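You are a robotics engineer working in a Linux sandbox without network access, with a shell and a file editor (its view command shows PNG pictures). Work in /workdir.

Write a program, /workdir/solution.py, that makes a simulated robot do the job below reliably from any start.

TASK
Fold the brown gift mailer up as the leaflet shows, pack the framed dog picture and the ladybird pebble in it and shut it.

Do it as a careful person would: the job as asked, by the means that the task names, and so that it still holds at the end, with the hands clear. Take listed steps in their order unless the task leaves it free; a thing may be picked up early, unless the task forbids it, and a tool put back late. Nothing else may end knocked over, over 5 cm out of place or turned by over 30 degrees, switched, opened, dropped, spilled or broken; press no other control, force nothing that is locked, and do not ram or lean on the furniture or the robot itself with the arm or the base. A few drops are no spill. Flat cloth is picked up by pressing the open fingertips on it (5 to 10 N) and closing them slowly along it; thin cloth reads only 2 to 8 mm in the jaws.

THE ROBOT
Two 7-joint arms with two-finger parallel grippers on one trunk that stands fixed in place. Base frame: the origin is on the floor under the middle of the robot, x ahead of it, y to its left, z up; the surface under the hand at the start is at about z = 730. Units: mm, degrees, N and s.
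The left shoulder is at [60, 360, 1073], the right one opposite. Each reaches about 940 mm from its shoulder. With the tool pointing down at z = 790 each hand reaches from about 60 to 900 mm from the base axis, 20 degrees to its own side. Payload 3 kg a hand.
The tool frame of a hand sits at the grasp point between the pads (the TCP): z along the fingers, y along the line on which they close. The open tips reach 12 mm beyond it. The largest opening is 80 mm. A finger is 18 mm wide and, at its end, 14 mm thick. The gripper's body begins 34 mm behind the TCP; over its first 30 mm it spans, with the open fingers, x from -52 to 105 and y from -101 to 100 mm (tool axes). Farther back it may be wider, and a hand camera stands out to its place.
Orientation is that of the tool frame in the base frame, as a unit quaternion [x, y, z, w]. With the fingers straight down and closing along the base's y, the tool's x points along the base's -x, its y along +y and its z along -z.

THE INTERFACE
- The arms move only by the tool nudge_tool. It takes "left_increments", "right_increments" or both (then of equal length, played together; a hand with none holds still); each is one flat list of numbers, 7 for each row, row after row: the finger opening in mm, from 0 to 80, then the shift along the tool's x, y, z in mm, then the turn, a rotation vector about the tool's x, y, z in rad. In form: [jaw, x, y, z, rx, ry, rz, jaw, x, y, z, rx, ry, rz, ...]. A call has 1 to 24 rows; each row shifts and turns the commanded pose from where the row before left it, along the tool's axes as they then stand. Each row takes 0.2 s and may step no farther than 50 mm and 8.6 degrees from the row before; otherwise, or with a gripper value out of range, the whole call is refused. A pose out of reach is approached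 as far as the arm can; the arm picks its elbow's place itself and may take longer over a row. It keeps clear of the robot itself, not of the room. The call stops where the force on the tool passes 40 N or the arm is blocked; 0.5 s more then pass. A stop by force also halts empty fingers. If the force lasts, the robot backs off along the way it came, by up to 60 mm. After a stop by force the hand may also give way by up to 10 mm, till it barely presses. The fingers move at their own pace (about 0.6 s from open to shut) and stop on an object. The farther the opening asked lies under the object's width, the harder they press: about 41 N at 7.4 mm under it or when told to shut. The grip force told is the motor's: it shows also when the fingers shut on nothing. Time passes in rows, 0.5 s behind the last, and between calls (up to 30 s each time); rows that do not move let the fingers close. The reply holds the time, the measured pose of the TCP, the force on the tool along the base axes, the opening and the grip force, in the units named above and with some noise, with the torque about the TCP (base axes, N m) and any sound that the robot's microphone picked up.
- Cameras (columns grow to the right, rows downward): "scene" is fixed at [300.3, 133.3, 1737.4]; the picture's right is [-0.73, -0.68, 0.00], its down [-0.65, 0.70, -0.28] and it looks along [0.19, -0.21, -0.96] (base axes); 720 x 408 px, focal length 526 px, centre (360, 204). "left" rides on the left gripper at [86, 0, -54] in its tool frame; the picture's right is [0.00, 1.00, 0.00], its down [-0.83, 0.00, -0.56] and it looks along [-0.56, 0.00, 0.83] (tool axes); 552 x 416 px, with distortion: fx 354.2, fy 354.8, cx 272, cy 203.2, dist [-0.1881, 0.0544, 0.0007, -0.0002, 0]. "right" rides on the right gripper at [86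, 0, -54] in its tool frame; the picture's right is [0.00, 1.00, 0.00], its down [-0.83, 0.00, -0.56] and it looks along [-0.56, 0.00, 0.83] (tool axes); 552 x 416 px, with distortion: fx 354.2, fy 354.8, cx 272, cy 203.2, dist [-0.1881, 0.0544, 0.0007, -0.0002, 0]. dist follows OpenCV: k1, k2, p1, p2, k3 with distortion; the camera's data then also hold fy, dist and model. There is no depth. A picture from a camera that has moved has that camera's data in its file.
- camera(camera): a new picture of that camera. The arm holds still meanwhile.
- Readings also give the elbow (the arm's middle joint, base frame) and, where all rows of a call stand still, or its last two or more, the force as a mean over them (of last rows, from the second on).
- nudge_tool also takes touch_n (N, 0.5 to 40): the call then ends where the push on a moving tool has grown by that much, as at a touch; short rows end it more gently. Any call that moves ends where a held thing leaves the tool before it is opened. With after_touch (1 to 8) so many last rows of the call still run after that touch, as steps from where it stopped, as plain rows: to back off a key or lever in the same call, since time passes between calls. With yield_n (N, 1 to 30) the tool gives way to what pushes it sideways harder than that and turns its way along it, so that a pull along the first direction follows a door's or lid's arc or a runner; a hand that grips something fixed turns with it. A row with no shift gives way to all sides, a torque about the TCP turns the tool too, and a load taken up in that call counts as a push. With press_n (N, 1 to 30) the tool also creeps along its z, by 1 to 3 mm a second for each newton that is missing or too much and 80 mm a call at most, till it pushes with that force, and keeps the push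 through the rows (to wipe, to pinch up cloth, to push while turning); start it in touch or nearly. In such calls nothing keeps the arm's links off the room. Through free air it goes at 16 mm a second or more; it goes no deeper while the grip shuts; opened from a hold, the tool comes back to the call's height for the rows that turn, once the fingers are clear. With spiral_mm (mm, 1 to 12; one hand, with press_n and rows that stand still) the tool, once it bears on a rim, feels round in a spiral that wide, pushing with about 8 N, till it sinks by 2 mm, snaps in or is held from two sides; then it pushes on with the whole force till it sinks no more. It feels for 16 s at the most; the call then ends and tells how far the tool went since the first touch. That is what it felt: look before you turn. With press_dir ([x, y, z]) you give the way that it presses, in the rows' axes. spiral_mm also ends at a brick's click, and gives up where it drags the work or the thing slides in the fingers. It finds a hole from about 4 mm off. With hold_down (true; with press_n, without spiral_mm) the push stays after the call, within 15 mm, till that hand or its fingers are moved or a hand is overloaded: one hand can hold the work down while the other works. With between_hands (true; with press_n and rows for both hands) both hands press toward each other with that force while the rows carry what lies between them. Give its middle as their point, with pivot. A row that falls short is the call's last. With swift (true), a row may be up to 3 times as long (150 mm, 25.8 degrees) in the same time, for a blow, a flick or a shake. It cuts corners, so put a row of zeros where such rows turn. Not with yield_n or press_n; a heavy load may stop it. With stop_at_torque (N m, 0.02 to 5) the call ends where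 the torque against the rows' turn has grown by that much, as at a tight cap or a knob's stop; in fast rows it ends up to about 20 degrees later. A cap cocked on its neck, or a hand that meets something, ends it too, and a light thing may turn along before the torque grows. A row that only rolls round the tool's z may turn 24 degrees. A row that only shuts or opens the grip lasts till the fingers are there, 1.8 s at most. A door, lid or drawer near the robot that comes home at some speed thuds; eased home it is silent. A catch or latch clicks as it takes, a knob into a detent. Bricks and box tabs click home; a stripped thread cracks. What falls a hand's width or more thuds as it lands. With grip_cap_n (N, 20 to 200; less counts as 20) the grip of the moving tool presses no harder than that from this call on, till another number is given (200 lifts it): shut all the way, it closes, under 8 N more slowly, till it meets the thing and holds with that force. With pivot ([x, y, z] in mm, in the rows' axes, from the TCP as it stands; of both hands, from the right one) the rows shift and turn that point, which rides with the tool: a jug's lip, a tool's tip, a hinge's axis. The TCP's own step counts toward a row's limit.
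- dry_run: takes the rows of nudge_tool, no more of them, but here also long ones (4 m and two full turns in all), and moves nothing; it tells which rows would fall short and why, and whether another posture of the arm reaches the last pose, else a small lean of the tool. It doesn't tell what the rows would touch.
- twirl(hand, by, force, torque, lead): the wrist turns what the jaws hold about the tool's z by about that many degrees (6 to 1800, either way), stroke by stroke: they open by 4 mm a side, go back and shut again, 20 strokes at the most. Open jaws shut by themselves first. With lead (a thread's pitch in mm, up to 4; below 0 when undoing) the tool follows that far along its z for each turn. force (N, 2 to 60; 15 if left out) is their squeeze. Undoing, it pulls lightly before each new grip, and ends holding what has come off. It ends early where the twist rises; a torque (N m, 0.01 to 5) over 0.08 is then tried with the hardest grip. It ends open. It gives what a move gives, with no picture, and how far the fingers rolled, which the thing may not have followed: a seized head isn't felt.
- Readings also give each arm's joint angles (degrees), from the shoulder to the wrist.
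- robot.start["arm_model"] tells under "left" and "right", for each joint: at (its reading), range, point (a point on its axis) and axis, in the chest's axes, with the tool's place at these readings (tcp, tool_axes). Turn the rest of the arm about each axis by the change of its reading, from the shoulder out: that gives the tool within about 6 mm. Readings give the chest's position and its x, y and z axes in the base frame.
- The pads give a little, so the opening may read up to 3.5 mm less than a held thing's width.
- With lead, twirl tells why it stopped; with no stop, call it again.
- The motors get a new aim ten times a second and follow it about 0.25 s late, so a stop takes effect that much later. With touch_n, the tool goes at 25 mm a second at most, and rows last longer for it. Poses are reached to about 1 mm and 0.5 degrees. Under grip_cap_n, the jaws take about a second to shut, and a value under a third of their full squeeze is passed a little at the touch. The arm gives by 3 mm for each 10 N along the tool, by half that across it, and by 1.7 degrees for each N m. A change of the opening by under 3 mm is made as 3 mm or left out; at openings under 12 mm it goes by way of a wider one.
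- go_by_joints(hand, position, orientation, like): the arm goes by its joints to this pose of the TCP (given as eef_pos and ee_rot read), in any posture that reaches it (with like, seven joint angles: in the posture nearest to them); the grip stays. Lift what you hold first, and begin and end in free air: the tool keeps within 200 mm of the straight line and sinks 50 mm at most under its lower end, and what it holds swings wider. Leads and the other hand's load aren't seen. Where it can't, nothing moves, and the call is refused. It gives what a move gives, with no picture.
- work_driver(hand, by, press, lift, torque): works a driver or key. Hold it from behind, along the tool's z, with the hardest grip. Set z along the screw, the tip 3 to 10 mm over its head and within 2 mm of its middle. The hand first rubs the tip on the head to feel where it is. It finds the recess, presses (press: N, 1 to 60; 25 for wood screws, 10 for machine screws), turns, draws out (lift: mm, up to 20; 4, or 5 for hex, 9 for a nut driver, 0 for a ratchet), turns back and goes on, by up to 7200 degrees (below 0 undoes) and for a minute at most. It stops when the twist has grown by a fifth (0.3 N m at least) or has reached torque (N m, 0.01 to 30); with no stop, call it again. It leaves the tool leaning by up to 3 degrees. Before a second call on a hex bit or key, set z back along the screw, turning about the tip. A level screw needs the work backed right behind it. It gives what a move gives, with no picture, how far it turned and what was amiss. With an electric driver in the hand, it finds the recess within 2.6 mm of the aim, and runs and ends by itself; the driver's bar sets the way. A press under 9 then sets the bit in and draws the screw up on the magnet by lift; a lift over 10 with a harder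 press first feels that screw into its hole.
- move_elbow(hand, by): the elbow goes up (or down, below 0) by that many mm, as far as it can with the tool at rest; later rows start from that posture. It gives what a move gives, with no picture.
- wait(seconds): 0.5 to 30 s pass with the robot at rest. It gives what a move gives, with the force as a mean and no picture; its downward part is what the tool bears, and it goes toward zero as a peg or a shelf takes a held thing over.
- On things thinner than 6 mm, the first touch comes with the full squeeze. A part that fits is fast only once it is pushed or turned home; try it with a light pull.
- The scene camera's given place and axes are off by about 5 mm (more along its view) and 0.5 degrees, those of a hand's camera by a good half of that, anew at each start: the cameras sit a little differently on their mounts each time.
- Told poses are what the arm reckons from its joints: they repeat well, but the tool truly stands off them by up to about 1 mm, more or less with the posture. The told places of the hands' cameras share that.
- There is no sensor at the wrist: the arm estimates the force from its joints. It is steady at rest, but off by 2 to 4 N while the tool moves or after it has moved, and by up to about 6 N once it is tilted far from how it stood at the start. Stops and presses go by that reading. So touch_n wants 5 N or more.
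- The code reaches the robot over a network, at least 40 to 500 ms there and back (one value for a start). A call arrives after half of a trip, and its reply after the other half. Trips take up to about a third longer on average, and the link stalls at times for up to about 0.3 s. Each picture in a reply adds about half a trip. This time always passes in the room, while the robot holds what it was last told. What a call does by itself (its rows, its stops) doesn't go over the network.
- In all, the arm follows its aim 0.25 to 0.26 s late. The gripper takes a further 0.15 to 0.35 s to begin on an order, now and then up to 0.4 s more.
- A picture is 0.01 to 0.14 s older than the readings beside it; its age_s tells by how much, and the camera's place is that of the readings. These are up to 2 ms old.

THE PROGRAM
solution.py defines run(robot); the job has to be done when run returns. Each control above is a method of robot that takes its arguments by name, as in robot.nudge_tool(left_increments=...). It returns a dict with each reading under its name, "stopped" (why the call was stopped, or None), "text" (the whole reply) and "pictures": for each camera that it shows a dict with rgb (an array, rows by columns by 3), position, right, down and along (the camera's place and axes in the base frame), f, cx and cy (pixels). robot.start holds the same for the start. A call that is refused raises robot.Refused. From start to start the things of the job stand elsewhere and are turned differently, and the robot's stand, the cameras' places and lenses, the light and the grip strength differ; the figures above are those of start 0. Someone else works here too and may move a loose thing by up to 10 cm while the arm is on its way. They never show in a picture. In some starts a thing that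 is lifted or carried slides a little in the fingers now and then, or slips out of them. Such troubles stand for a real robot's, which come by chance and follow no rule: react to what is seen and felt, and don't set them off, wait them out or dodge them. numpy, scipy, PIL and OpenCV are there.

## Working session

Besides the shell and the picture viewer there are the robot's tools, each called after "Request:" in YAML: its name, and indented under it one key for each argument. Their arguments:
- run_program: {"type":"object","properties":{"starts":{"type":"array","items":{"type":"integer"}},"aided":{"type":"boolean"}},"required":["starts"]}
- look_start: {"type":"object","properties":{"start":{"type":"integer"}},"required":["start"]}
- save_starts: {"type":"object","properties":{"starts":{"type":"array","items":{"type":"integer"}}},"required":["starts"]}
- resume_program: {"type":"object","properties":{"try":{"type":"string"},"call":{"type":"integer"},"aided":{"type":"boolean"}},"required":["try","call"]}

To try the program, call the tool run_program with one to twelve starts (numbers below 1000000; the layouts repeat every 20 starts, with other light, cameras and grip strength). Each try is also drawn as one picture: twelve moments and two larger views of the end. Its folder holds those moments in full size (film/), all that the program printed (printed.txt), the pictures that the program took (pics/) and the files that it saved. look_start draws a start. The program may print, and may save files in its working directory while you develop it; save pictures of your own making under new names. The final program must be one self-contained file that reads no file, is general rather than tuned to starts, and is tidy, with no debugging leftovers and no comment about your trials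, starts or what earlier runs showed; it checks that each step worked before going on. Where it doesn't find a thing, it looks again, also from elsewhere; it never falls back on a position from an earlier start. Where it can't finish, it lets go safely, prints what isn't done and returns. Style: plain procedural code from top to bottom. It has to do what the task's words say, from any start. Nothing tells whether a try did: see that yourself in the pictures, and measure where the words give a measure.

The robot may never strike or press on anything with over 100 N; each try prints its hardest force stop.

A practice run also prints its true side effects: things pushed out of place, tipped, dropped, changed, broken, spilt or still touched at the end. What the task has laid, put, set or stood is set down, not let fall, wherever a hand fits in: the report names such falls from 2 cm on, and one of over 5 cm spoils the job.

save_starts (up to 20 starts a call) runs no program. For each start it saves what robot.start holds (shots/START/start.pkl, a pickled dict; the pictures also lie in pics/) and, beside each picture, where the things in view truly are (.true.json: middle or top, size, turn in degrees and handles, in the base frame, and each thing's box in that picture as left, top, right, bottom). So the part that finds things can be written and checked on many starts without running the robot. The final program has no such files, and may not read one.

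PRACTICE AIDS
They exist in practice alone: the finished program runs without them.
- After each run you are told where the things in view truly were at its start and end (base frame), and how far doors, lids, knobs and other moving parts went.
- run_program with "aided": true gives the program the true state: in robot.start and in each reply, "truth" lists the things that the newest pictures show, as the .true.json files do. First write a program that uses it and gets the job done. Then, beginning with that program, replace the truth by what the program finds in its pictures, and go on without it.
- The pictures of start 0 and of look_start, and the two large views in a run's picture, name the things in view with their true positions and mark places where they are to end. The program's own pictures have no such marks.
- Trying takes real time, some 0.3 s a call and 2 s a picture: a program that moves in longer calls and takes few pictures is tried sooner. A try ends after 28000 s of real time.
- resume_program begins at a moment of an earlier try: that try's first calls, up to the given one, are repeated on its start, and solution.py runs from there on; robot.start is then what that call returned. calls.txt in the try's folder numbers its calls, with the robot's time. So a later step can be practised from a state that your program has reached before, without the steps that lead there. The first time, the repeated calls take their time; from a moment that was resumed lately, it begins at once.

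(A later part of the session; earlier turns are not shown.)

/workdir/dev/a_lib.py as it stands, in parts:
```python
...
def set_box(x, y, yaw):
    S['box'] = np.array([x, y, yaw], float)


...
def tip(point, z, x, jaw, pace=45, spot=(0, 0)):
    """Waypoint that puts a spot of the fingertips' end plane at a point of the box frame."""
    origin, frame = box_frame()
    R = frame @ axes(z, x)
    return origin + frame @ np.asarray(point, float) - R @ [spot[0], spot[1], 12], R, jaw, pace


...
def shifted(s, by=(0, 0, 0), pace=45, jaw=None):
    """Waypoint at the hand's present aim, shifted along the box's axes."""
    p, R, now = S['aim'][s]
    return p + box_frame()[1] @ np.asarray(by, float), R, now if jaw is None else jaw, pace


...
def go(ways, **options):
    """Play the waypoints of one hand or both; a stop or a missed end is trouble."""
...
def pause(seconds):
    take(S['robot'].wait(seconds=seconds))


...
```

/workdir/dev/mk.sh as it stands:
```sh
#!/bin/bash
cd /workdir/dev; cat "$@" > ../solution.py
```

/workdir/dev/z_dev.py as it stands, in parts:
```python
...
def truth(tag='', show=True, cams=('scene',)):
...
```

```bash
cd /workdir/dev; cat c_fold.py; cat d_side.py; cat z_dev.py; cat r1.py
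```

```text
# ---------------------------------------------------------------- folding
# Box frame: origin under the middle of the base, u to the right, v toward the lid, w up.

def park(s):
    """Waypoints straight up and then to the hand's own side."""
    p, R, jaw = S['aim'][s]
    upright = axes(-W, -U)
    return [(np.array([p[0], p[1], max(p[2], TABLE + 150)]), R, jaw, 30),
            (np.array([450, -s * 300, TABLE + 240]), upright, jaw, 45)]


def press(s, point, z, x, jaw):
    """Waypoints that set both fingertips on flat card and press on it with about 20 N."""
    R = axes(z, x)
    low = (8 * np.sign(-R[2, 0]) if abs(R[2, 0]) > 0.05 else 0, 0)
    return [tip(point + w * W, z, x, jaw, pace, low) for w, pace in ((90, 45), (12, 25), (5, 5), (-5.5, 2))]


def lift_edge(s, hinge, out, length, x, jaw, squeeze, tilt, overlap):
    """Feel for the edge of a flat flap; return the waypoints that raise it by the finger's friction."""
    def finger(reach, w, pace, lean=-2):
        return against(hinge + reach * out + w * W, out, down(out, lean), x, jaw, pace, -out)

    go({s: [finger(length - 30, 60, 45), finger(length - 30, 14, 20)]})
    rest(s)
    go({s: [finger(length - 30, 6, 4), finger(length - 30, 0, 1.5)]})
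    rep(s, 'top')
    floor = lag(s)[2] - 3
    go({s: [finger(length - 30, floor + 8, 5), finger(length + 8, floor + 8, 14), finger(length + 8, floor + 3, 3),
            finger(length + 6, floor + 0.7, 1.5), finger(length - 3, floor + 0.7, 1.5)]})
    rep(s, 'edge')
    edge = lag(s) @ out - 3
    print('  floor %.1f edge %.1f' % (floor, edge))
    way = [finger(length + edge - 0.5 * squeeze, floor - 0.6, 2)]
    for a in (0, 1, 3, 7, 12, *range(18, 79, 6)):
        w = length * np.sin(np.radians(a))
        lean = np.interp(w, [15, 40], [-2, tilt])
        push = np.interp(a + lean, [-2, 13, 44, 72], [0.8, 1, 0.85, 0]) * squeeze
        depth = np.interp(a + lean, [40, 72], [0, overlap])
        reach = edge + length * np.cos(np.radians(a)) - push - depth * np.sin(np.radians(lean))
        way.append(finger(reach, floor - 0.3 + w - depth, 23, lean))
    return way


def sweep(hinge, flat, up, radius, angles, z, x, jaw, finger, pace=23):
    """Waypoints that push a flap round its hinge, from the direction flat toward up."""
    normals = [mix(flat, up, a - 90) for a in angles]
    return [against(hinge + radius * mix(flat, up, a) + 1.5 * n, n, z, x, jaw, pace, finger) for a, n in zip(angles, normals)]


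def fold_front(s):
    z = down(V, 30)
    go({-s: press(-s, -s * 35 * U + 30 * V, z, -V, 70)[:1],
        s: [against((s * 50, -95, 100), -V, -W, s * U, 60, 45, V)]})
    go({-s: press(-s, -s * 35 * U + 30 * V, z, -V, 70)})
    rep(-s, 'hold')
    hinge = s * 50 * U - 51.5 * V
    way = lift_edge(s, hinge, -V, 59, s * U, 60, 5, 12, 10)
    way += sweep(hinge + 1.5 * W, -V, W, 48, (90, 100, 110, 120, 128, 134), down(-V, 12), s * U, 60, V)
    go({s: way})
    rep(s, 'over'); truth()
    pause(12)
    go({s: [shifted(s, (0, -20, 25), 12), shifted(s, (0, -45, 50), 20), shifted(s, (0, -45, 110))]})
    go({-s: park(-s)})
    truth()


def pinch(s, jaw=0, pace=45, up=0, lean=0, back=0, u=45):
    """Waypoint with the jaws astride the upright front wall, which is raised by up and leans forward."""
    z = down(-V, lean)
    return tip(s * u * U + (back - 51.5) * V + (1.5 + up) * W - 22.5 * z, z, s * U, jaw, pace)


def on_tuck(s, crease, a, jaw=0, pace=50, aside=0):
    """Waypoint with the jaws astride the side of the tuck flap, the lid rising at a degrees from the back crease."""
    along = mix(V, W, min(a, 105))
    z = -mix(s * U, along, 30)
    ahead = mix(V, W, min(a, 105) + 90) * (jaw / 2 if a > 105 else 0)
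    return tip(crease + 180 * mix(V, W, a) + ahead + s * 52 * U + (12 - aside) * z, z, -along, jaw, pace)


def fold_back(s):
    front, back = -51.5 * V + 1.5 * W, 51.5 * V + 1.5 * W
    tilts = np.linspace(-19, 22, 16)
    creases = [211 * V + w * W - 180 * mix(V, W, t) for t, w in zip(tilts, np.linspace(146, 107.5, 16))]
    edges = [crease - 103 * mix(V, W, t) - front for crease, t in zip(creases, tilts)]
    carry = [pinch(-s, 0, 50, edge[2], lean, edge[1]) for edge, lean in zip(edges, np.linspace(25, 12, 16))]
    go({s: [on_tuck(s, creases[0], tilts[0], 80, 45, 70)]})
    go({-s: [carry[0][:3] + (15,)]})
    pause(2)
    truth('lifted', cams=('scene', HAND[s]))
    go({s: [on_tuck(s, creases[0], tilts[0], 80, 15), on_tuck(s, creases[0], tilts[0])]})
    rep(s, 'tuck')
    go({-s: carry[1:] + [pinch(-s, 60, lean=12)], s: [on_tuck(s, crease, t) for crease, t in zip(creases[1:], tilts[1:])]})
    truth('rests'); rep(s)
    z = down(-V, 10)
    tilts = np.linspace(22, 0, 10)
    hold = [tip(front - s * 45 * U + 46 * mix(V, W, t) + 1.5 * W, z, -V, 70, 50, (8, 0)) for t in tilts]
    creases = [front + 103 * mix(V, W, t) for t in tilts]
    go({-s: [pinch(-s, 60, 20, 80, 12), tip((-s * 45, -9, 100), z, -V, 70), tip((-s * 45, -9, 30), z, -V, 70, 15)]})
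    go({-s: hold + press(-s, -s * 45 * U - 5.5 * V, z, -V, 70)[3:],
        s: [on_tuck(s, crease, np.degrees(np.arcsin((107.5 - crease[2]) / 180))) for crease in creases]})
    truth('held'); jq(); rep(s)
    go({s: [on_tuck(s, back, a) for a in range(40, 76, 5)]})
    truth('75'); rep(s)
    go({s: [on_tuck(s, back, a) for a in range(70, 39, -5)]})
    hold = press(-s, -s * 175 * U, down(-s * U, 20), -s * U, 60)
    go({-s: [shifted(-s, (0, -10, 90), 25)] + hold})
    truth('40')
    go({s: [on_tuck(s, back, a) for a in range(45, 106, 5)] + [on_tuck(s, back, a, 30) for a in range(110, 126, 5)]}); truth(); rep(s)
    for end in (135, 145):
        go({s: [on_tuck(s, back, a, 30) for a in range(end - 5, end + 1, 5)]})
        rep(s, 'over'); truth()
    jq(); pause(12); truth()
    go({s: [on_tuck(s, back, a, 30) for a in range(140, 79, -5)] + [on_tuck(s, back, 80, 80)]})
    go({s: [on_tuck(s, back, 80, 80, 20, 70)]})
    truth()


def on_front(s, jaw=0, pace=45, wall=80, lift=0):
    """Waypoint with the jaws astride the front wall near its end, the hand leaning out of the other's way."""
    up = mix(-V, W, wall)
    return tip(s * 62 * U - 51.5 * V + (1.5 + lift) * W + 31 * up, -mix(up, s * U, 23), s * U, jaw, pace)


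def above(waypoint, by, pace=45):
    """A waypoint shifted along the box's axes."""
    return (waypoint[0] + box_frame()[1] @ np.asarray(by, float), waypoint[1], waypoint[2], pace)


def hold_front(s):
    go({s: [on_front(s, 44, 45, lift=100), on_front(s, 44, 25, lift=40)]})
    rest(s)
    go({s: [on_front(s, 44, 15), on_front(s)]})
    go({s: [on_front(s, 0, 2, lift=-4)]})
    rep(s, 'hold')


def drop_front(s):
    go({s: [on_front(s, 0, 3), on_front(s, 44), on_front(s, 44, 20, lift=70), tip((s * 210, -20, 190), -W, -V, 44)]})


def round_ear(s, end, fold, wall, height, z, x, jaw, finger):
    """Waypoint at which a finger pushes an ear of the front (end -1) or back (end 1) wall round its crease."""
    up, inward = mix(end * V, W, wall), mix(end * V, W, wall + 90)
    return sweep(s * 80 * U + end * 51.5 * V + 1.5 * W + height * up, s * U, inward, 37, [fold], z, x, jaw, finger, 14)[0]


def back_ear_1(s, fold):
    jaw = np.interp(fold, [0, 60], [56, 14])
    return round_ear(s, 1, fold, 80 + 8 * np.cos(np.radians(fold)), 19, down(s * U, 50), W, jaw, V)


def back_ear_2(s, fold):
    z = down(-V, np.interp(fold, [45, 100], [14, 14]))
    return round_ear(s, 1, fold, 80 + 13 * np.cos(np.radians(fold)), 30, z, -V, 80, -s * U)


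def steps(s, way, n):
    for i in range(0, len(way), n):
        go({s: way[i:i + n]}); truth(str(i), cams=('scene', HAND[s]))
    rep(s); rep(-s); jq()


def fold_ears(s):
    hold_front(-s)
    way = [round_ear(s, -1, fold, 80, 24, -W, -V, 80, -s * U) for fold in range(-40, 161, 20)]
    go({s: [above(way[0], 90 * W), above(way[0], 30 * W)]})
    rest(s)
    steps(s, way, 4)
    pause(3)
    go({s: [shifted(s, (0, 18, 8), 10), shifted(s, (0, 18, 70), 25), shifted(s, (s * 80, 0, 110))]})
    truth(cams=('scene', HAND[s]))
    way = [back_ear_1(s, fold) for fold in range(-12, 97, 12)]
    go({s: [above(way[0], (s * 70, -30, 70)), above(way[0], (s * 45, 0, 5), 30)]})
    rest(s)
    steps(s, way, 4)
    pause(3)
    go({s: [shifted(s, (s * 80, 0, 10), 20), shifted(s, (s * 110, -10, 70))]})
    truth(cams=('scene', HAND[s]))
    way = [back_ear_2(s, fold) for fold in range(40, 161, 12)]
    go({s: [tip((s * 220, 10, 80), -W, -V, 80), above(way[0], (s * 30, 0, 5), 30)]})
    rest(s)
    steps(s, way, 4)
    pause(3)
    go({s: [shifted(s, (0, -22, 12), 10), shifted(s, (0, -35, 70), 25), tip((s * 190, -10, 150), -W, -V, 80)]})
    truth(cams=('scene', HAND[s]))


def under_side(s, a, pace=23):
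    """Waypoint with the outer finger's pad under the end of the side panel, raised by a degrees."""
    z = down(s * U, np.interp(a, [50, 85], [33, 5]))
    return sweep(s * 83 * U - 5 * V + 1.5 * W, s * U, W, 113, [a], z, -V, np.interp(a, [25, 55], [80, 20]), s * U, pace)[0]


def behind_side(s, a):
    """Waypoint with the inner finger's back against the end of the side panel, raised by a degrees."""
    z = down(s * U, np.interp(a, [45, 85], [20, 0]))
    return against(s * 83 * U - 3 * V + 1.5 * W + 125.5 * mix(s * U, W, a) + 11 * z, s * U, z, -V, 80, 23, -s * U)


def over_side(s, fold, jaw):
    """Waypoint with the inner finger on the inner wall, which is folded over the upright outer wall."""
    crease = s * 83 * U - 3 * V + 60.5 * W + 7 * mix(W, -s * U, fold / 2)
    radius = 42 + 6 * np.clip(4 * np.cos(np.radians(fold)), -1, 1)
    return sweep(crease, W, -s * U, radius, [fold], -W, -V, jaw, -s * U, 8)[0]


def close_side(s):
    first = under_side(s, 6)
    go({-s: [on_front(-s, 0, 12, lift=60)], s: [above(first, (s * 25, 0, 70)), above(first, (s * 25, 0, 10), 25)]})
    rest(s)
    truth('lifted', cams=('scene', HAND[s]))
    go({s: [above(first, (s * 12, 0, 0), 6), under_side(s, 6, 6)]})
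    go({-s: [on_front(-s, 0, 12, lift=10), on_front(-s, 0, 3, lift=-4)]})
    truth('down', cams=('scene', HAND[s])); rep(-s)
    steps(s, [under_side(s, a) for a in range(10, 89, 6)], 7)
    go({s: [under_side(s, a) for a in range(80, 31, -8)] + [above(under_side(s, 32), (s * 30, 0, -5), 15)]})
    first = behind_side(s, 34)
    go({s: [above(first, (s * 40, 0, 0), 25)], -s: [on_front(-s, 0, 3, 90, -4)]})
    truth('set', cams=('scene', HAND[s]))
    steps(s, [behind_side(s, a) for a in range(34, 91, 8)], 8)
    steps(s, [over_side(s, fold, 80) for fold in range(10, 121, 10)], 3)
    steps(s, [over_side(s, 120, jaw) for jaw in (70, 60, 50, 42)], 4)
    steps(s, [over_side(s, fold, jaw) for fold, jaw in ((130, 39), (140, 35), (150, 30), (160, 24), (170, 18))], 2)
    S['heard'] = ''
    go({s: [tip((s * 79.5, -3, 22), -W, -V, jaw, 2) for jaw in (12, 6, 6, 6)]})
    truth('shut', cams=('scene', HAND[s])); rep(s); print([line for line in S['heard'].split('\n') if 'click' in line or 'sound' in line or 'heard' in line])
    go({s: [tip((s * 79.5, -3, 22), -W, -V, 40, 2), tip((s * 79.5, -3, 90), -W, -V, 40, 15), tip((s * 190, -10, 150), -W, -V, 80)]})
    truth(cams=('scene', HAND[s]))


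np.set_printoptions(precision=1, suppress=True, linewidth=160)
def truth(tag='', show=True, cams=('scene',)):
    seen={}
    for c in cams:
        r=S['robot'].camera(camera=c)
        t=r.get('truth') or []
        if isinstance(t,dict): t=t.get('things',t)
        for x in t: seen[x['name']]=x
    if show:
        m=seen.get('brown gift mailer')
        print(' ',tag,'T', (m['centre'],m['yaw'],m['tilt']) if m else None, ' '.join('%s=%.0f'%(n[18:].replace('left ','L').replace('right ','R').replace(' wall','').replace(' ',''),x['now']) for n,x in sorted(seen.items()) if 'now' in x and abs(x['now'])>1.5))
    return seen
def box_from_truth(cams=('scene',)):
    m=truth('',False,cams)['brown gift mailer']; set_box(m['centre'][0],m['centre'][1],m['yaw'])
def rep(s,tag=''):
    f=box_frame()[1].T@np.array(S['reply'][HAND[s]+'_ft_force'])
    print(' ',tag,HAND[s][0],'tip',tip_place(s),'lag',box_frame()[1].T@(S['aim'][s][0]-pose(s)[0]),'F',f,'open',opening(s),S['reply'][HAND[s]+'_grasp_force'])
def run(robot):
    begin(robot)
    try: test(robot)
    except Trouble as e:
        import traceback
        print('TROUBLE',e,[f'{f.name}:{f.lineno}' for f in traceback.extract_tb(e.__traceback__)][1:-1])
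        print([l[-260:] for l in S['reply']['text'].split('\n') if 'short' in l or 'reach' in l or 'other arm' in l][:2])
        for s in HAND: rep(s); print(S['reply'][HAND[s]+'_joint angles'])
        truth()
def jq(): print('  q',*[np.round(S['reply'][HAND[s]+'_joint angles']).astype(int) for s in (-1,1)])
def test(robot):
    set_box(408,0,-90)
    pause(2); truth(cams=('scene','right'))
    go({-1:[shifted(-1,(0,0,4),4),shifted(-1,(0,0,4),4,44),shifted(-1,(0,0,45),20,44)]}); rest(-1)
    hold_front(-1)
    close_side(1)
```

Request:
resume_program:
  try: "031_start13"
  call: 91
  aided: true

```text
start 13: the program ran to its end; ended at 217 s after 47 calls; force stops 0; side effects: gift box front is still touched; gift box right inner is still touched; picture: runs/032_start13/film.png
truly, at the start (base frame, mm): brown gift mailer middle [452.0, -41.0, 731.0], turned -94.0 degrees; framed dog picture middle [523.0, -290.0, 738.0], turned -141.0 degrees; brown gift mailer inside top [456.0, -41.0, 733.0], turned -94.0 degrees; ladybird pebble middle [536.0, 242.0, 740.0], turned -96.0 degrees; brown gift mailer right inner wall middle [438.0, -218.0, 731.0], turned to -0.0 degrees (shut 90.0, open 0.0); brown gift mailer left lid wing middle [619.0, 40.0, 731.0], turned to 0.0 degrees (shut 90.0, open 0.0); brown gift mailer right wall top middle [441.0, -187.0, 731.0], turned to -0.0 degrees (shut 90.0, open 0.0); brown gift mailer left back ear middle [539.0, 55.0, 731.0], turned to 0.0 degrees (shut 90.0, open 0.0); brown gift mailer right outer wall middle [443.0, -154.0, 731.0], turned to -0.0 degrees (shut 90.0, open 0.0); brown gift mailer right back ear middle [523.0, -149.0, 731.0], turned to 0.0 degrees (shut 90.0, open 0.0); brown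 gift mailer left inner wall middle [465.0, 136.0, 731.0], turned to -0.0 degrees (shut 90.0, open 0.0); brown gift mailer left wall top middle [463.0, 104.0, 731.0], turned to -0.0 degrees (shut 90.0, open 0.0); brown gift mailer left outer wall middle [460.0, 72.0, 731.0], turned to -0.0 degrees (shut 90.0, open 0.0); brown gift mailer right lid wing middle [605.0, -146.0, 731.0], turned to 0.0 degrees (shut 90.0, open 0.0); brown gift mailer right front ear middle [365.0, -137.0, 731.0], turned to -0.0 degrees (shut 90.0, open 0.0); mailer leaflet middle [871.0, 3.0, 863.0], turned -89.0 degrees
truly, at the end (base frame, mm): brown gift mailer middle [408.0, -1.0, 732.0], turned -90.0 degrees; framed dog picture middle [523.0, -290.0, 738.0], turned -141.0 degrees; brown gift mailer inside top [412.0, -1.0, 733.0], turned -90.0 degrees; ladybird pebble middle [536.0, 242.0, 740.0], turned -96.0 degrees; brown gift mailer right inner wall middle [407.0, -68.0, 768.0], turned to 102.2 degrees (shut 90.0, open 0.0); brown gift mailer right outer wall middle [407.0, -85.0, 761.0], turned to 88.9 degrees (shut 90.0, open 0.0); brown gift mailer right wall top middle [407.0, -82.0, 793.0], turned to 56.0 degrees (shut 90.0, open 0.0); brown gift mailer right front ear middle [378.0, -80.0, 760.0], turned to 92.4 degrees (shut 90.0, open 0.0); brown gift mailer left front ear middle [357.0, 102.0, 760.0], turned to 0.0 degrees (shut 90.0, open 0.0); brown gift mailer right back ear middle [449.0, -81.0, 766.0], turned to 89.0 degrees (shut 90.0, open 0.0); brown gift mailer front wall middle [356.0, 0.0, 761.0], turned to 89.8 degrees (shut 90.0, open 0.0); brown gift mailer left outer wall middle [409.0, 112.0, 732.0], turned to 0.4 degrees (shut 90.0, open 0.0); brown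 gift mailer back wall middle [471.0, -1.0, 759.0], turned to 67.3 degrees (shut 90.0, open 0.0); brown gift mailer left wall top middle [409.0, 145.0, 732.0], turned to -0.5 degrees (shut 90.0, open 0.0); brown gift mailer right lid wing middle [498.0, -95.0, 833.0], turned to 0.1 degrees (shut 90.0, open 0.0); brown gift mailer left back ear middle [471.0, 101.0, 757.0], turned to -1.0 degrees (shut 90.0, open 0.0)
truly, parts that move: brown gift mailer right inner wall turns from 90 (shut) to 0 (open) degrees: -0 at the start, -0.1 to 102.2 on the way, 102.2 at the end; brown gift mailer left lid wing turns from 90 (shut) to 0 (open) degrees: 0 at the start, 0 to 0 on the way, 0 at the end; brown gift mailer right wall top turns from 90 (shut) to 0 (open) degrees: -0 at the start, -0 to 67.9 on the way, 56 at the end; brown gift mailer left back ear turns from 90 (shut) to 0 (open) degrees: 0 at the start, -1.1 to 0 on the way, -1 at the end; brown gift mailer right outer wall turns from 90 (shut) to 0 (open) degrees: -0 at the start, -0 to 90.5 on the way, 88.9 at the end; brown gift mailer right back ear turns from 90 (shut) to 0 (open) degrees: 0 at the start, -1.1 to 161.6 on the way, 89 at the end; brown gift mailer left inner wall turns from 90 (shut) to 0 (open) degrees: -0 at the start, -0 to 0.7 on the way, 0.6 at the end; brown gift mailer left wall top turns from 90 (shut) to 0 (open) degrees: -0 at the start, -0.5 to -0 on the way, -0.5 at the end
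 [1.5 2.2 8.2] open 2.8 29.6
  0 T ([409.0, 0.0, 732.0], -90.0, 0) front=79 Rbackear=91 Rfrontear=92 Rinner=9 Router=37 Rwalltop=10
  7 T ([409.0, 0.0, 732.0], -90.0, 0) front=79 lid=4 Rbackear=91 Rfrontear=92 Rinner=7 Router=82 Rwalltop=7
   r tip [ 78.5  -3.8 115.4] lag [ 0.  -1.2 -0.2] F [1.6 0.6 1.5] open 20.3 0.6
   l tip [-62.6 -56.   31.9] lag [ 0.6 -0.8 -3.9] F [ 1.   1.4 10.2] open 2.8 29.8
  q [ 34  28   0 159 -27 -31 -32] [ 51   6 -11 150  14  21  27]
  set T ([408.0, -1.0, 732.0], -90.0, 0) back=68 front=90 lid=4 Rfrontear=92
  0 T ([408.0, -1.0, 732.0], -90.0, 0) front=90 Rbackear=91 Rfrontear=92 Rinner=4 Router=87 Rwalltop=5
   r tip [137.5  -2.4 116.5] lag [-0.4 -0.6 -0.5] F [ 0.9 -0.1  0.6] open 79.7 0.0
   l tip [-62.2 -51.   32.7] lag [ 0.2 -0.5 -4.3] F [ 4.   1.5 10.8] open 2.8 30.1
  q [  3  30  21 152 -53 -14 -16] [ 50   2 -16 154   1  24  32]
  0 T ([408.0, -1.0, 732.0], -90.0, 0) front=90 Rbackear=91 Rfrontear=92 Rinner=13 Router=90 Rwalltop=16
  3 T ([408.0, -1.0, 732.0], -90.0, 0) front=90 Rbackear=92 Rfrontear=92 Rinner=14 Router=90 Rwalltop=43
  6 T ([408.0, -1.0, 732.0], -90.0, 0) back=68 front=90 Rbackear=96 Rfrontear=92 Rinner=23 Router=90 Rwalltop=64
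  9 T ([408.0, -1.0, 731.0], -90.0, 0) back=68 front=90 Rbackear=98 Rfrontear=92 Rinner=49 Router=90 Rwalltop=68
   r tip [85.  -2.2 48.5] lag [ 0.  -0.8 -1.2] F [-0.2 -2.   3.3] open 79.7 0.0
   l tip [-62.3 -50.9  32.5] lag [ 0.3 -0.6 -4.1] F [ 2.8 -0.3 11. ] open 2.8 29.9
  q [  3  30  21 152 -53 -14 -16] [ 49  18  -8 147  11  15  30]
  0 T ([408.0, -1.0, 732.0], -90.0, 0) back=68 front=90 Rbackear=92 Rfrontear=92 Rinner=51 Router=88 Rwalltop=68
   r tip [66.8 -2.5 47.5] lag [-0.8 -0.5 -0.2] F [-0.4  0.7  1.7] open 42.1 0.7
   l tip [-62.3 -50.9  32.5] lag [ 0.3 -0.6 -4.1] F [2.9 1.1 7.9] open 2.8 30.2
  q [  3  30  21 152 -53 -14 -16] [ 53  20 -10 145  12  16  32]
  0 T ([408.0, -1.0, 731.0], -90.0, 0) back=67 front=90 Rbackear=91 Rfrontear=92 Rinner=76 Router=89 Rwalltop=63
TROUBLE stopped in row 2 (right hand): the held thing left the tool; the commanded pose is now the measured one ['test:421', 'close_side:381', 'steps:317']
[]
   r tip [75.3 -1.9 30.3] lag [0. 0. 0.] F [ 0.5 -0.9 -0.2] open 22.7 5.3
[49.8, 22.2, -7.8, 145.0, 14.2, 13.2, 29.0]
   l tip [-62.3 -51.   32.6] lag [0. 0. 0.] F [2.2 1.2 1.5] open 2.8 30.3
[3.1, 29.7, 20.9, 152.1, -53.1, -14.1, -16.6]
   T ([408.0, -1.0, 732.0], -90.0, 0) back=67 front=90 Rbackear=89 Rfrontear=92 Rinner=102 Router=89 Rwalltop=56
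```

View /workdir/runs/032_start13/film.png

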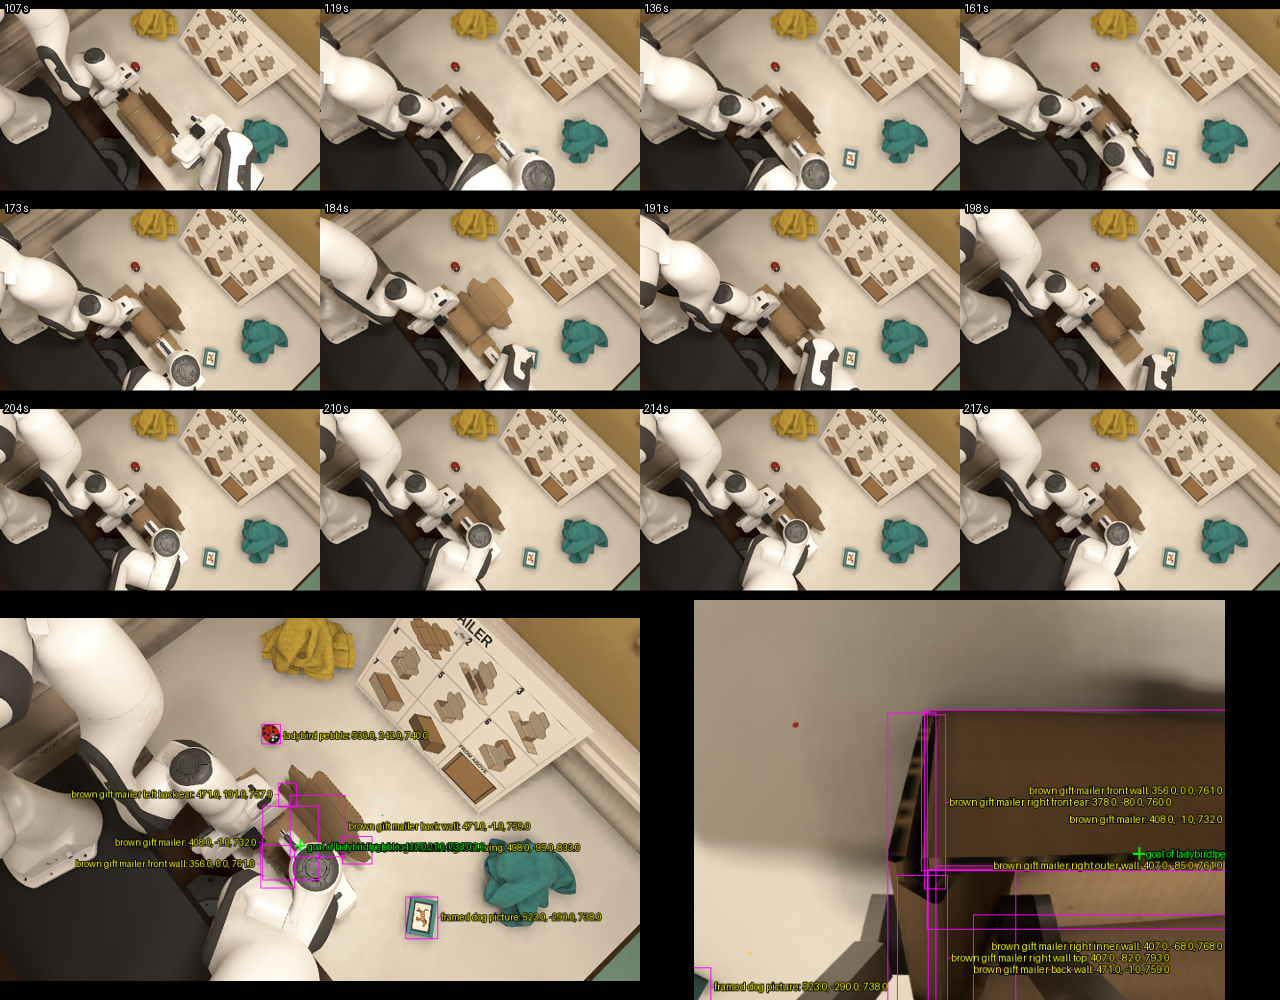

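```bash
cd /workdir/runs/032_start13; ls pics | tail -50; cat printed.txt | head -12; tail -30 calls.txt
```

```text
127_scene.json
127_scene.png
128_right.json
128_right.png
131_scene.json
131_scene.png
132_right.json
132_right.png
134_scene.json
134_scene.png
135_right.json
135_right.png
137_scene.json
137_scene.png
138_right.json
138_right.png
141_scene.json
141_scene.png
142_right.json
142_right.png
144_scene.json
144_scene.png
145_right.json
145_right.png
147_scene.json
147_scene.png
148_right.json
148_right.png
150_scene.json
150_scene.png
151_right.json
151_right.png
153_scene.json
153_scene.png
154_right.json
154_right.png
156_scene.json
156_scene.png
157_right.json
157_right.png
159_scene.json
159_scene.png
160_right.json
160_right.png
162_scene.json
162_scene.png
163_right.json
163_right.png
165_scene.json
165_scene.png
   T ([408.0, 0.0, 732.0], -90.0, 0) back=67 front=80 Rfrontear=92
  hold l tip [-62.2 -56.6  32.2] lag [ 0.2 -0.2 -4.2] F [2.2 1.2 8.9] open 2.8 30.2
  lifted T ([402.0, 0.0, 767.0], -90.0, 28) back=68 front=52 Rbackear=91 Rfrontear=92
  down T ([409.0, 0.0, 732.0], -90.0, 0) front=80 Rbackear=91 Rfrontear=92 Rinner=4 Router=8 Rwalltop=4
   l tip [-62.5 -56.   32. ] lag [ 0.5 -0.8 -4. ] F [1.5 2.2 8.2] open 2.8 29.6
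  0 T ([409.0, 0.0, 732.0], -90.0, 0) front=79 Rbackear=91 Rfrontear=92 Rinner=9 Router=37 Rwalltop=10
  7 T ([409.0, 0.0, 732.0], -90.0, 0) front=79 lid=4 Rbackear=91 Rfrontear=92 Rinner=7 Router=82 Rwalltop=7
   r tip [ 78.5  -3.8 115.4] lag [ 0.  -1.2 -0.2] F [1.6 0.6 1.5] open 20.3 0.6
   l tip [-62.6 -56.   31.9] lag [ 0.6 -0.8 -3.9] F [ 1.   1.4 10.2] open 2.8 29.8
  q [ 34  28   0 159 -27 -31 -32] [ 51   6 -11 150  14  21  27]
  set T ([408.0, -1.0, 732.0], -90.0, 0) back=68 front=90 lid=4 Rfrontear=92
  0 T ([408.0, -1.0, 732.0], -90.0, 0) front=90 Rbackear=91 Rfrontear=92 Rinner=4 Router=87 Rwalltop=5
109 193.6 s nudge_tool
110 193.8 s camera
111 194.0 s camera
112 196.8 s nudge_tool
113 198.3 s nudge_tool
114 198.5 s camera
115 198.7 s camera
116 201.4 s nudge_tool
117 201.5 s camera
118 201.8 s camera
119 203.6 s nudge_tool
120 203.7 s camera
121 204.0 s camera
122 206.0 s nudge_tool
123 206.1 s camera
124 206.4 s camera
125 208.4 s nudge_tool
126 208.5 s camera
127 208.8 s camera
128 210.2 s nudge_tool
129 210.4 s camera
130 210.6 s camera
131 212.2 s nudge_tool
132 212.4 s camera
133 212.7 s camera
134 213.8 s nudge_tool
135 214.0 s camera
136 214.3 s camera
137 216.2 s nudge_tool
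138 216.4 s camera
```

```bash
cd /workdir/runs/032_start13; python3 -c "
from PIL import Image
import glob
fs=sorted(glob.glob('pics/*_right.png'))[-12:]
print(fs)
ims=[Image.open(f).resize((414,312)) for f in fs]
W=Image.new('RGB',(414*4,312*3))
for i,m in enumerate(ims): W.paste(m,(414*(i%4),312*(i//4)))
W.save('/workdir/tmp/m.png')
"
```

```text
['pics/128_right.png', 'pics/132_right.png', 'pics/135_right.png', 'pics/138_right.png', 'pics/142_right.png', 'pics/145_right.png', 'pics/148_right.png', 'pics/151_right.png', 'pics/154_right.png', 'pics/157_right.png', 'pics/160_right.png', 'pics/163_right.png']
```

View /workdir/tmp/m.png

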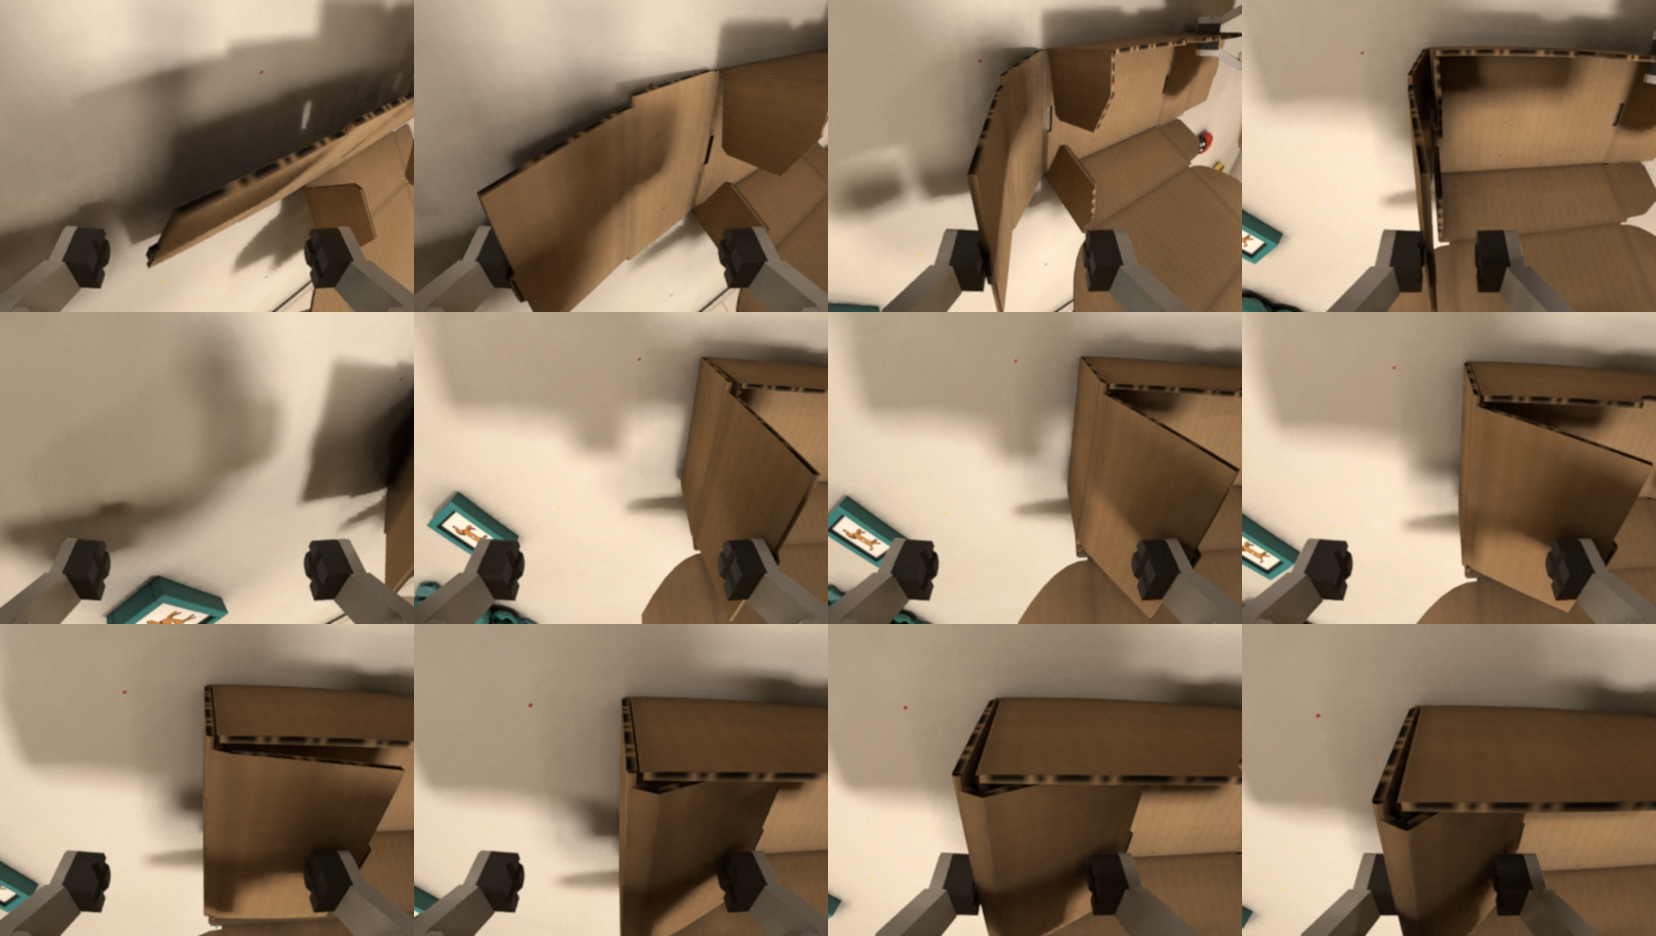

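```bash
cd /workdir/runs; cat 031_start13/printed.txt | cut -c1-170; echo; tail -12 028_start13/printed.txt | cut -c1-170
```

```text
  hold l tip [-54.7 -56.4  28.8] lag [-0.3  0.1 -3.7] F [-2.1 -2.3 16.9] open 2.8 30.2
  0 T ([411.0, 1.0, 732.0], -88.0, 0) back=78 front=79 Rfrontear=25
  4 T ([410.0, 0.0, 732.0], -89.0, 0) back=78 front=79 Rfrontear=105
  8 T ([408.0, 0.0, 732.0], -90.0, 0) back=78 front=79 Rfrontear=161
   r tip [101.1 -33.6  27.7] lag [-1.3 -0.2 -0.1] F [1.4 1.2 1. ] open 79.8 0.0
   l tip [-54.5 -56.   28.4] lag [-0.5 -0.3 -3.3] F [ 1.3 -1.3 12.8] open 2.8 29.9
  q [ 46  25  -6 157 -20 -21 -30] [  0  24  30 149 -49  16  75]
   T ([408.0, -1.0, 732.0], -90.0, 0) back=78 front=79 Rfrontear=92
  0 T ([407.0, -1.0, 732.0], -90.0, 0) back=92 front=80 Rbackear=18 Rfrontear=92
  4 T ([408.0, -1.0, 732.0], -90.0, 0) back=86 front=80 Rbackear=72 Rfrontear=92
  8 T ([408.0, 0.0, 732.0], -90.0, 0) back=83 front=80 Rbackear=99 Rfrontear=98
   r tip [82.9  2.9 20.8] lag [-0.1 -1.   0.2] F [ 1.9 -0.7  1.8] open 13.8 0.3
   l tip [-54.4 -56.4  28.1] lag [-0.6  0.1 -3. ] F [2.9 1.5 7.1] open 2.8 30.0
  q [ 46  25  -6 157 -20 -21 -30] [-20  38  45 141 101  23   6]
   T ([408.0, -1.0, 732.0], -90.0, 0) back=81 front=80 Rbackear=56
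  0 T ([408.0, -1.0, 732.0], -90.0, 0) back=80 front=80 Rbackear=80 Rfrontear=92
  4 T ([408.0, 0.0, 732.0], -90.0, 0) back=81 front=79 Rbackear=129 Rfrontear=92
  8 T ([409.0, 0.0, 732.0], -89.0, 0) back=71 front=79 lid=4 Rbackear=161 Rfrontear=92
   r tip [99.5 41.2 32. ] lag [0.2 0.9 0.7] F [ 1.4 -1.9 -1. ] open 79.9 0.1
   l tip [-54.7 -56.4  27.7] lag [-0.3  0.1 -2.6] F [-0.9  0.3  7.9] open 2.8 29.5
  q [ 47  25  -6 157 -20 -21 -30] [ 40  25 -12 142 -58   2  87]
   T ([408.0, 0.0, 732.0], -90.0, 0) back=67 front=80 Rfrontear=92

  75 T ([410.0, -1.0, 732.0], -90.0, 0) back=71 front=75 lid=8 tuckflap=-3
   r tip [ 43.1  94.9 170. ] lag [-1.5  1.7 -0.3] F [ 0.2 -1.1 -4.4] open 2.8 30.5
  40 T ([408.0, 0.0, 733.0], -90.0, 0) back=38 front=75 Louter=-2 lid=2
   T ([408.0, 0.0, 732.0], -90.0, 0) back=122 front=75 lid=7
   r tip [ 43.9 -65.7 139.6] lag [-2.3  1.1 -0.3] F [ 0.9 -0.2 -0.6] open 29.8 0.3
  over r tip [ 43.6 -89.5 119.1] lag [-2.   0.8 -0. ] F [ 0.7 -0.3 -0.3] open 29.8 0.1
   T ([408.0, 0.0, 732.0], -90.0, 0) back=133 front=75 lid=7
  over r tip [  43.1 -109.2   95.1] lag [-1.5  0.4 -0. ] F [-0.7 -1.  -0.5] open 30.4 2.0
   T ([408.0, 0.0, 732.0], -90.0, 0) back=137 front=75 Lbackear=-2 lid=16
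  q [-21  34  29 152 -44  -6 -43] [  11   10   27  162  134   52 -194]
   T ([408.0, 0.0, 732.0], -90.0, 0) back=138 front=75 Lbackear=-5 lid=15
   T ([408.0, 0.0, 732.0], -90.0, 0) back=80 front=75 lid=5
```

```bash
cd /workdir/dev; cat model.py; cat fake.py
```

```text
"""Offline mailer panels (mailer frame)."""
import numpy as np, cv2, json
from kin import *
def _rot(a,d): return Rot.from_rotvec(np.array(a,float)*np.radians(d)).as_matrix()
def rectp(u0,u1,v0,v1): return [(u0,v0),(u1,v0),(u1,v1),(u0,v1)]
PAN={'base':(None,None,None,rectp(-83,83,-51.5,51.5)),
 'front':('base',(0,-51.5),(-1,0,0),rectp(-81,81,-110.5,-51.5)),
 'back':('base',(0,51.5),(1,0,0),rectp(-81,81,51.5,110.5)),
 'lid':('back',(0,110.5),(1,0,0),rectp(-72,72,110.5,210)),
 'tuck':('lid',(0,210),(1,0,0),[(-67,210),(67,210),(67,248),(55,261),(-55,261),(-67,248)])}
for s,n in ((1,'R'),(-1,'L')):
    m=lambda P:[(s*u,v) for u,v in P]; ax=(0,-s,0)
    PAN['fear'+n]=('front',(s*80,0),ax,m([(80,-54),(128,-54),(128,-92),(103,-107),(80,-108)]))
    PAN['bear'+n]=('back',(s*80,0),ax,m([(80,54),(128,54),(128,92),(103,107),(80,108)]))
    PAN['outer'+n]=('base',(s*83,0),ax,m(rectp(83,142,-52.5,52.5)))
    PAN['top'+n]=('outer'+n,(s*142,0),ax,m(rectp(142,149,-50,50)))
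    PAN['inner'+n]=('top'+n,(s*149,0),ax,m([(149,-49),(206.5,-46),(206.5,46),(149,49)]))
    PAN['wing'+n]=('lid',(s*72,0),ax,m([(72,112),(100,125),(115,140),(122,155),(122,186),(72,203)]))
def _pts(poly):
    P=np.array(poly,float); out=[seg(a,b,int(np.linalg.norm(a-b)/4)+2) for a,b in zip(P,np.roll(P,-1,0))]
    g=np.stack(np.meshgrid(np.arange(P[:,0].min(),P[:,0].max(),7),np.arange(P[:,1].min(),P[:,1].max(),7)),-1).reshape(-1,2)
    out.append(np.array([q for q in g if cv2.pointPolygonTest(P.astype(np.float32),tuple(q),False)>0]).reshape(-1,2))
    Q=np.vstack(out); return np.c_[Q,np.full(len(Q),1.5)]
PTS={k:_pts(v[3]) for k,v in PAN.items()}
def place(name,ang,P=None):
    P=PTS[name] if P is None else P
    while PAN[name][0]:
        par,o,ax,_=PAN[name]; o=np.array([*o,1.5]); P=(P-o)@_rot(ax,ang.get(name,0)).T+o; name=par
    return P
def clear(p,R,jaw,ang,skip=()):
    """(distance, panel, hand part), sorted; pose in the mailer frame"""
    out=[]
    for k in PAN:
        D=hand_dist(place(k,ang),p,R,jaw).min(0)-1.5
        for j,d in enumerate(D):
            if (k,NAMES[j]) not in skip and k not in skip: out.append((round(float(d),1),k,NAMES[j]))
    P=hand_points(p,R,jaw); out.append((round(float(P[:,2].min()),1),'table',''))
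    return sorted(out)
def layouts():
    L=[]
    for s in range(20):
        seen={}
        for c in ('scene','left','right'):
            for t in json.load(open(f'/workdir/shots/{s}/pics/000_{c}.true.json'))['things']: seen[t['name']]=t
        L.append(seen)
    return L
"""Kinematic stand-in: python3 fake.py START  (runs ../solution.py, reports conflicts)."""
import os, sys, json, pickle, numpy as np, io, contextlib
from kin import *
import model
class Fake:
    class Refused(Exception): pass
    def __init__(s,start,mailer=None):
        s.start=pickle.load(open(f'/workdir/shots/{start}/start.pkl','rb'))
        s.q={h:np.array(s.start[h+'_joint angles']) for h in ('left','right')}
        if os.environ.get('Q'):
            v=np.array(os.environ['Q'].split(),float); s.q={'left':v[:7],'right':v[7:]}
        s.jaw={'left':80.,'right':80.}
        s.cmd={h:fk(h,s.q[h])[:2] for h in s.q}
        seen={}
        for c in ('scene','left','right'):
            for t in json.load(open(f'/workdir/shots/{start}/pics/000_{c}.true.json'))['things']: seen[t['name']]=t
        if mailer: seen['brown gift mailer'].update(centre=[mailer[0],mailer[1],731],yaw=mailer[2])
        if os.environ.get('FROM'):
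            d=json.load(open(os.environ['FROM']))
        s.truth=list(seen.values()); s.n=0; s.G=None; s.extra=None; s.start={**s.start,**{k:v for k,v in s.reply().items() if k!='pictures'}}
    def reply(s):
        r={'stopped':None,'text':'','truth':s.truth,'pictures':{},'time':0}
        for h in s.q:
            p,R=fk(h,s.q[h])[:2]
            r.update({h+'_eef_pos':list(p),h+'_ee_rot':list(Rot.from_matrix(R).as_quat()),h+'_ft_force':[0,0,0],h+'_opening':s.jaw[h],h+'_joint angles':list(s.q[h]),h+'_grasp_force':0})
        return r
    def nudge_tool(s,left_increments=None,right_increments=None,**kw):
        s.n+=1
        inc={h:np.reshape(v,(-1,7)) for h,v in (('left',left_increments),('right',right_increments)) if v is not None}
        n=len(next(iter(inc.values()))); worst={}
        def low(k,v,i,x=''):
            if k not in worst or v<worst[k][0]: worst[k]=(v,i+1,x)
        for i in range(n):
            for h,a in inc.items():
                p,R=s.cmd[h]; row=a[i]
                assert np.linalg.norm(row[1:4])<=50 and np.linalg.norm(row[4:])<=np.radians(8.6)
                s.cmd[h]=(p+R@row[1:4],R@Rot.from_rotvec(row[4:]).as_matrix()); s.jaw[h]=row[0]
                s.q[h],e=ik(h,s.q[h],*s.cmd[h]); low(h+' ik',-e*300,i); m=margin(h,s.q[h]); low(h+' joint',m[0],i,m[1])
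                p,R=s.cmd[h]; P=hand_points(p,R,s.jaw[h]); body=P[((P-p)@R[:,2])<-30]; low(h+' table',body[:,2].min()-730,i)
            g,gh=arms_gap(s.q,s.jaw); low('arms',g,i); low('hands',gh,i,PARTS[0])
            ang=s.G.get('ANG')
            if ang is not None:
                o,M=s.G['box_frame']()
                for h in s.q:
                    p,R=s.cmd[h]
                    for d,k,part in model.clear(M.T@(p-o),M.T@R,s.jaw[h],ang):
                        if d<8 and part and not part.startswith(('tip','fing')): low(h+' '+part+'/'+k+' pan',d,i)
        lim={'ik':-1,'joint':6,'table':6,'arms':int(os.environ.get('ARMS',50)),'hands':10,'pan':8}
        bad={k:(round(float(v[0])),)+v[1:] for k,v in worst.items() if v[0]<lim.get(k.split()[-1],2)}
        if bad:
            import traceback
            ln=[f'{f.name}:{f.lineno}' for f in traceback.extract_stack() if f.filename.endswith('solution.py')][:3]
            print('call',s.n,ln,bad,file=sys.stderr)
        return s.reply()
    def camera(s,camera): return s.reply()
    def wait(s,seconds): return s.reply()
if __name__=='__main__':
    r=Fake(int(sys.argv[1]),[float(x) for x in sys.argv[2:5]] or None)
    G={}; exec(compile(open('/workdir/solution.py').read(),'solution.py','exec'),G); r.G=G
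    out=io.StringIO()
    with contextlib.redirect_stdout(out): G["run"](r)
    print(*[l for l in out.getvalue().split("\n") if l.startswith(("  q","TROUBLE"))],sep="\n")
    print('calls',r.n,{h:q.round() for h,q in r.q.items()})
```

```bash
cd /workdir/runs; tail -22 031_start13/calls.txt; ls 031_start13/pics | grep png | tail -8; cd 031_start13; python3 -c "
from PIL import Image
import glob
fs=sorted(glob.glob('pics/*_right.png'))[-4:]
ims=[Image.open(f).resize((414,312)) for f in fs]
fs2=sorted(glob.glob('pics/*_scene.png'))[-4:]
ims+=[Image.open(f).crop((200,60,545,320)).resize((414,312)) for f in fs2]
W=Image.new('RGB',(414*4,312*2))
for i,m in enumerate(ims): W.paste(m,(414*(i%4),312*(i//4)))
W.save('/workdir/tmp/m.png')
"
```

```text
70 144.6 s camera
71 145.8 s nudge_tool
72 145.9 s camera
73 146.2 s camera
74 150.0 s wait
75 152.2 s nudge_tool
76 152.4 s camera
77 152.6 s camera
78 157.0 s nudge_tool
79 158.9 s nudge_tool
80 159.0 s camera
81 159.3 s camera
82 160.9 s nudge_tool
83 161.0 s camera
84 161.3 s camera
85 162.7 s nudge_tool
86 162.8 s camera
87 163.1 s camera
88 166.8 s wait
89 169.3 s nudge_tool
90 169.5 s camera
91 169.8 s camera
099_scene.png
100_right.png
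102_scene.png
103_right.png
105_scene.png
106_right.png
109_scene.png
110_right.png
```

View /workdir/tmp/m.png

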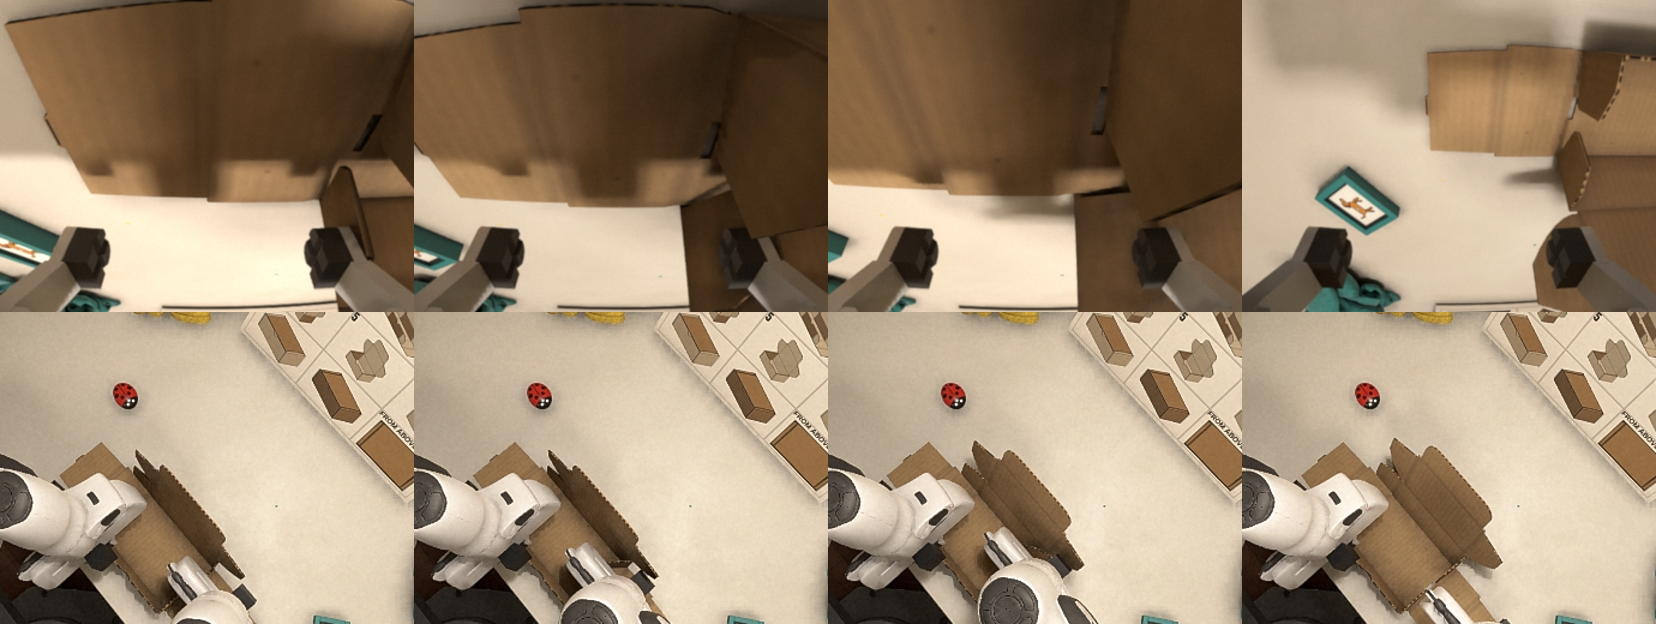

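```bash
cd /workdir/dev; cat > r1.py <<'EOF'
def test(robot):
    set_box(408,0,-90)
    s=1
    C=('scene','right')
    truth('0',cams=C)
    for i in range(3):
        pause(0.5); truth('p',cams=C)
    for by in [(0,-6,0)]*5+[(0,0,12)]*4:
        go({s:[shifted(s,by,6)]}); truth(str(by),cams=C)
    pause(2); truth('p',cams=C)
    go({s:[shifted(s,(0,0,40),20), tip((190,-10,150),-W,-V,80)]})
    truth('away',cams=C)
    pause(5); truth('p',cams=C)
EOF
./mk.sh a_lib.py c_fold.py d_side.py z_dev.py r1.py
```

```text
(no output)
```

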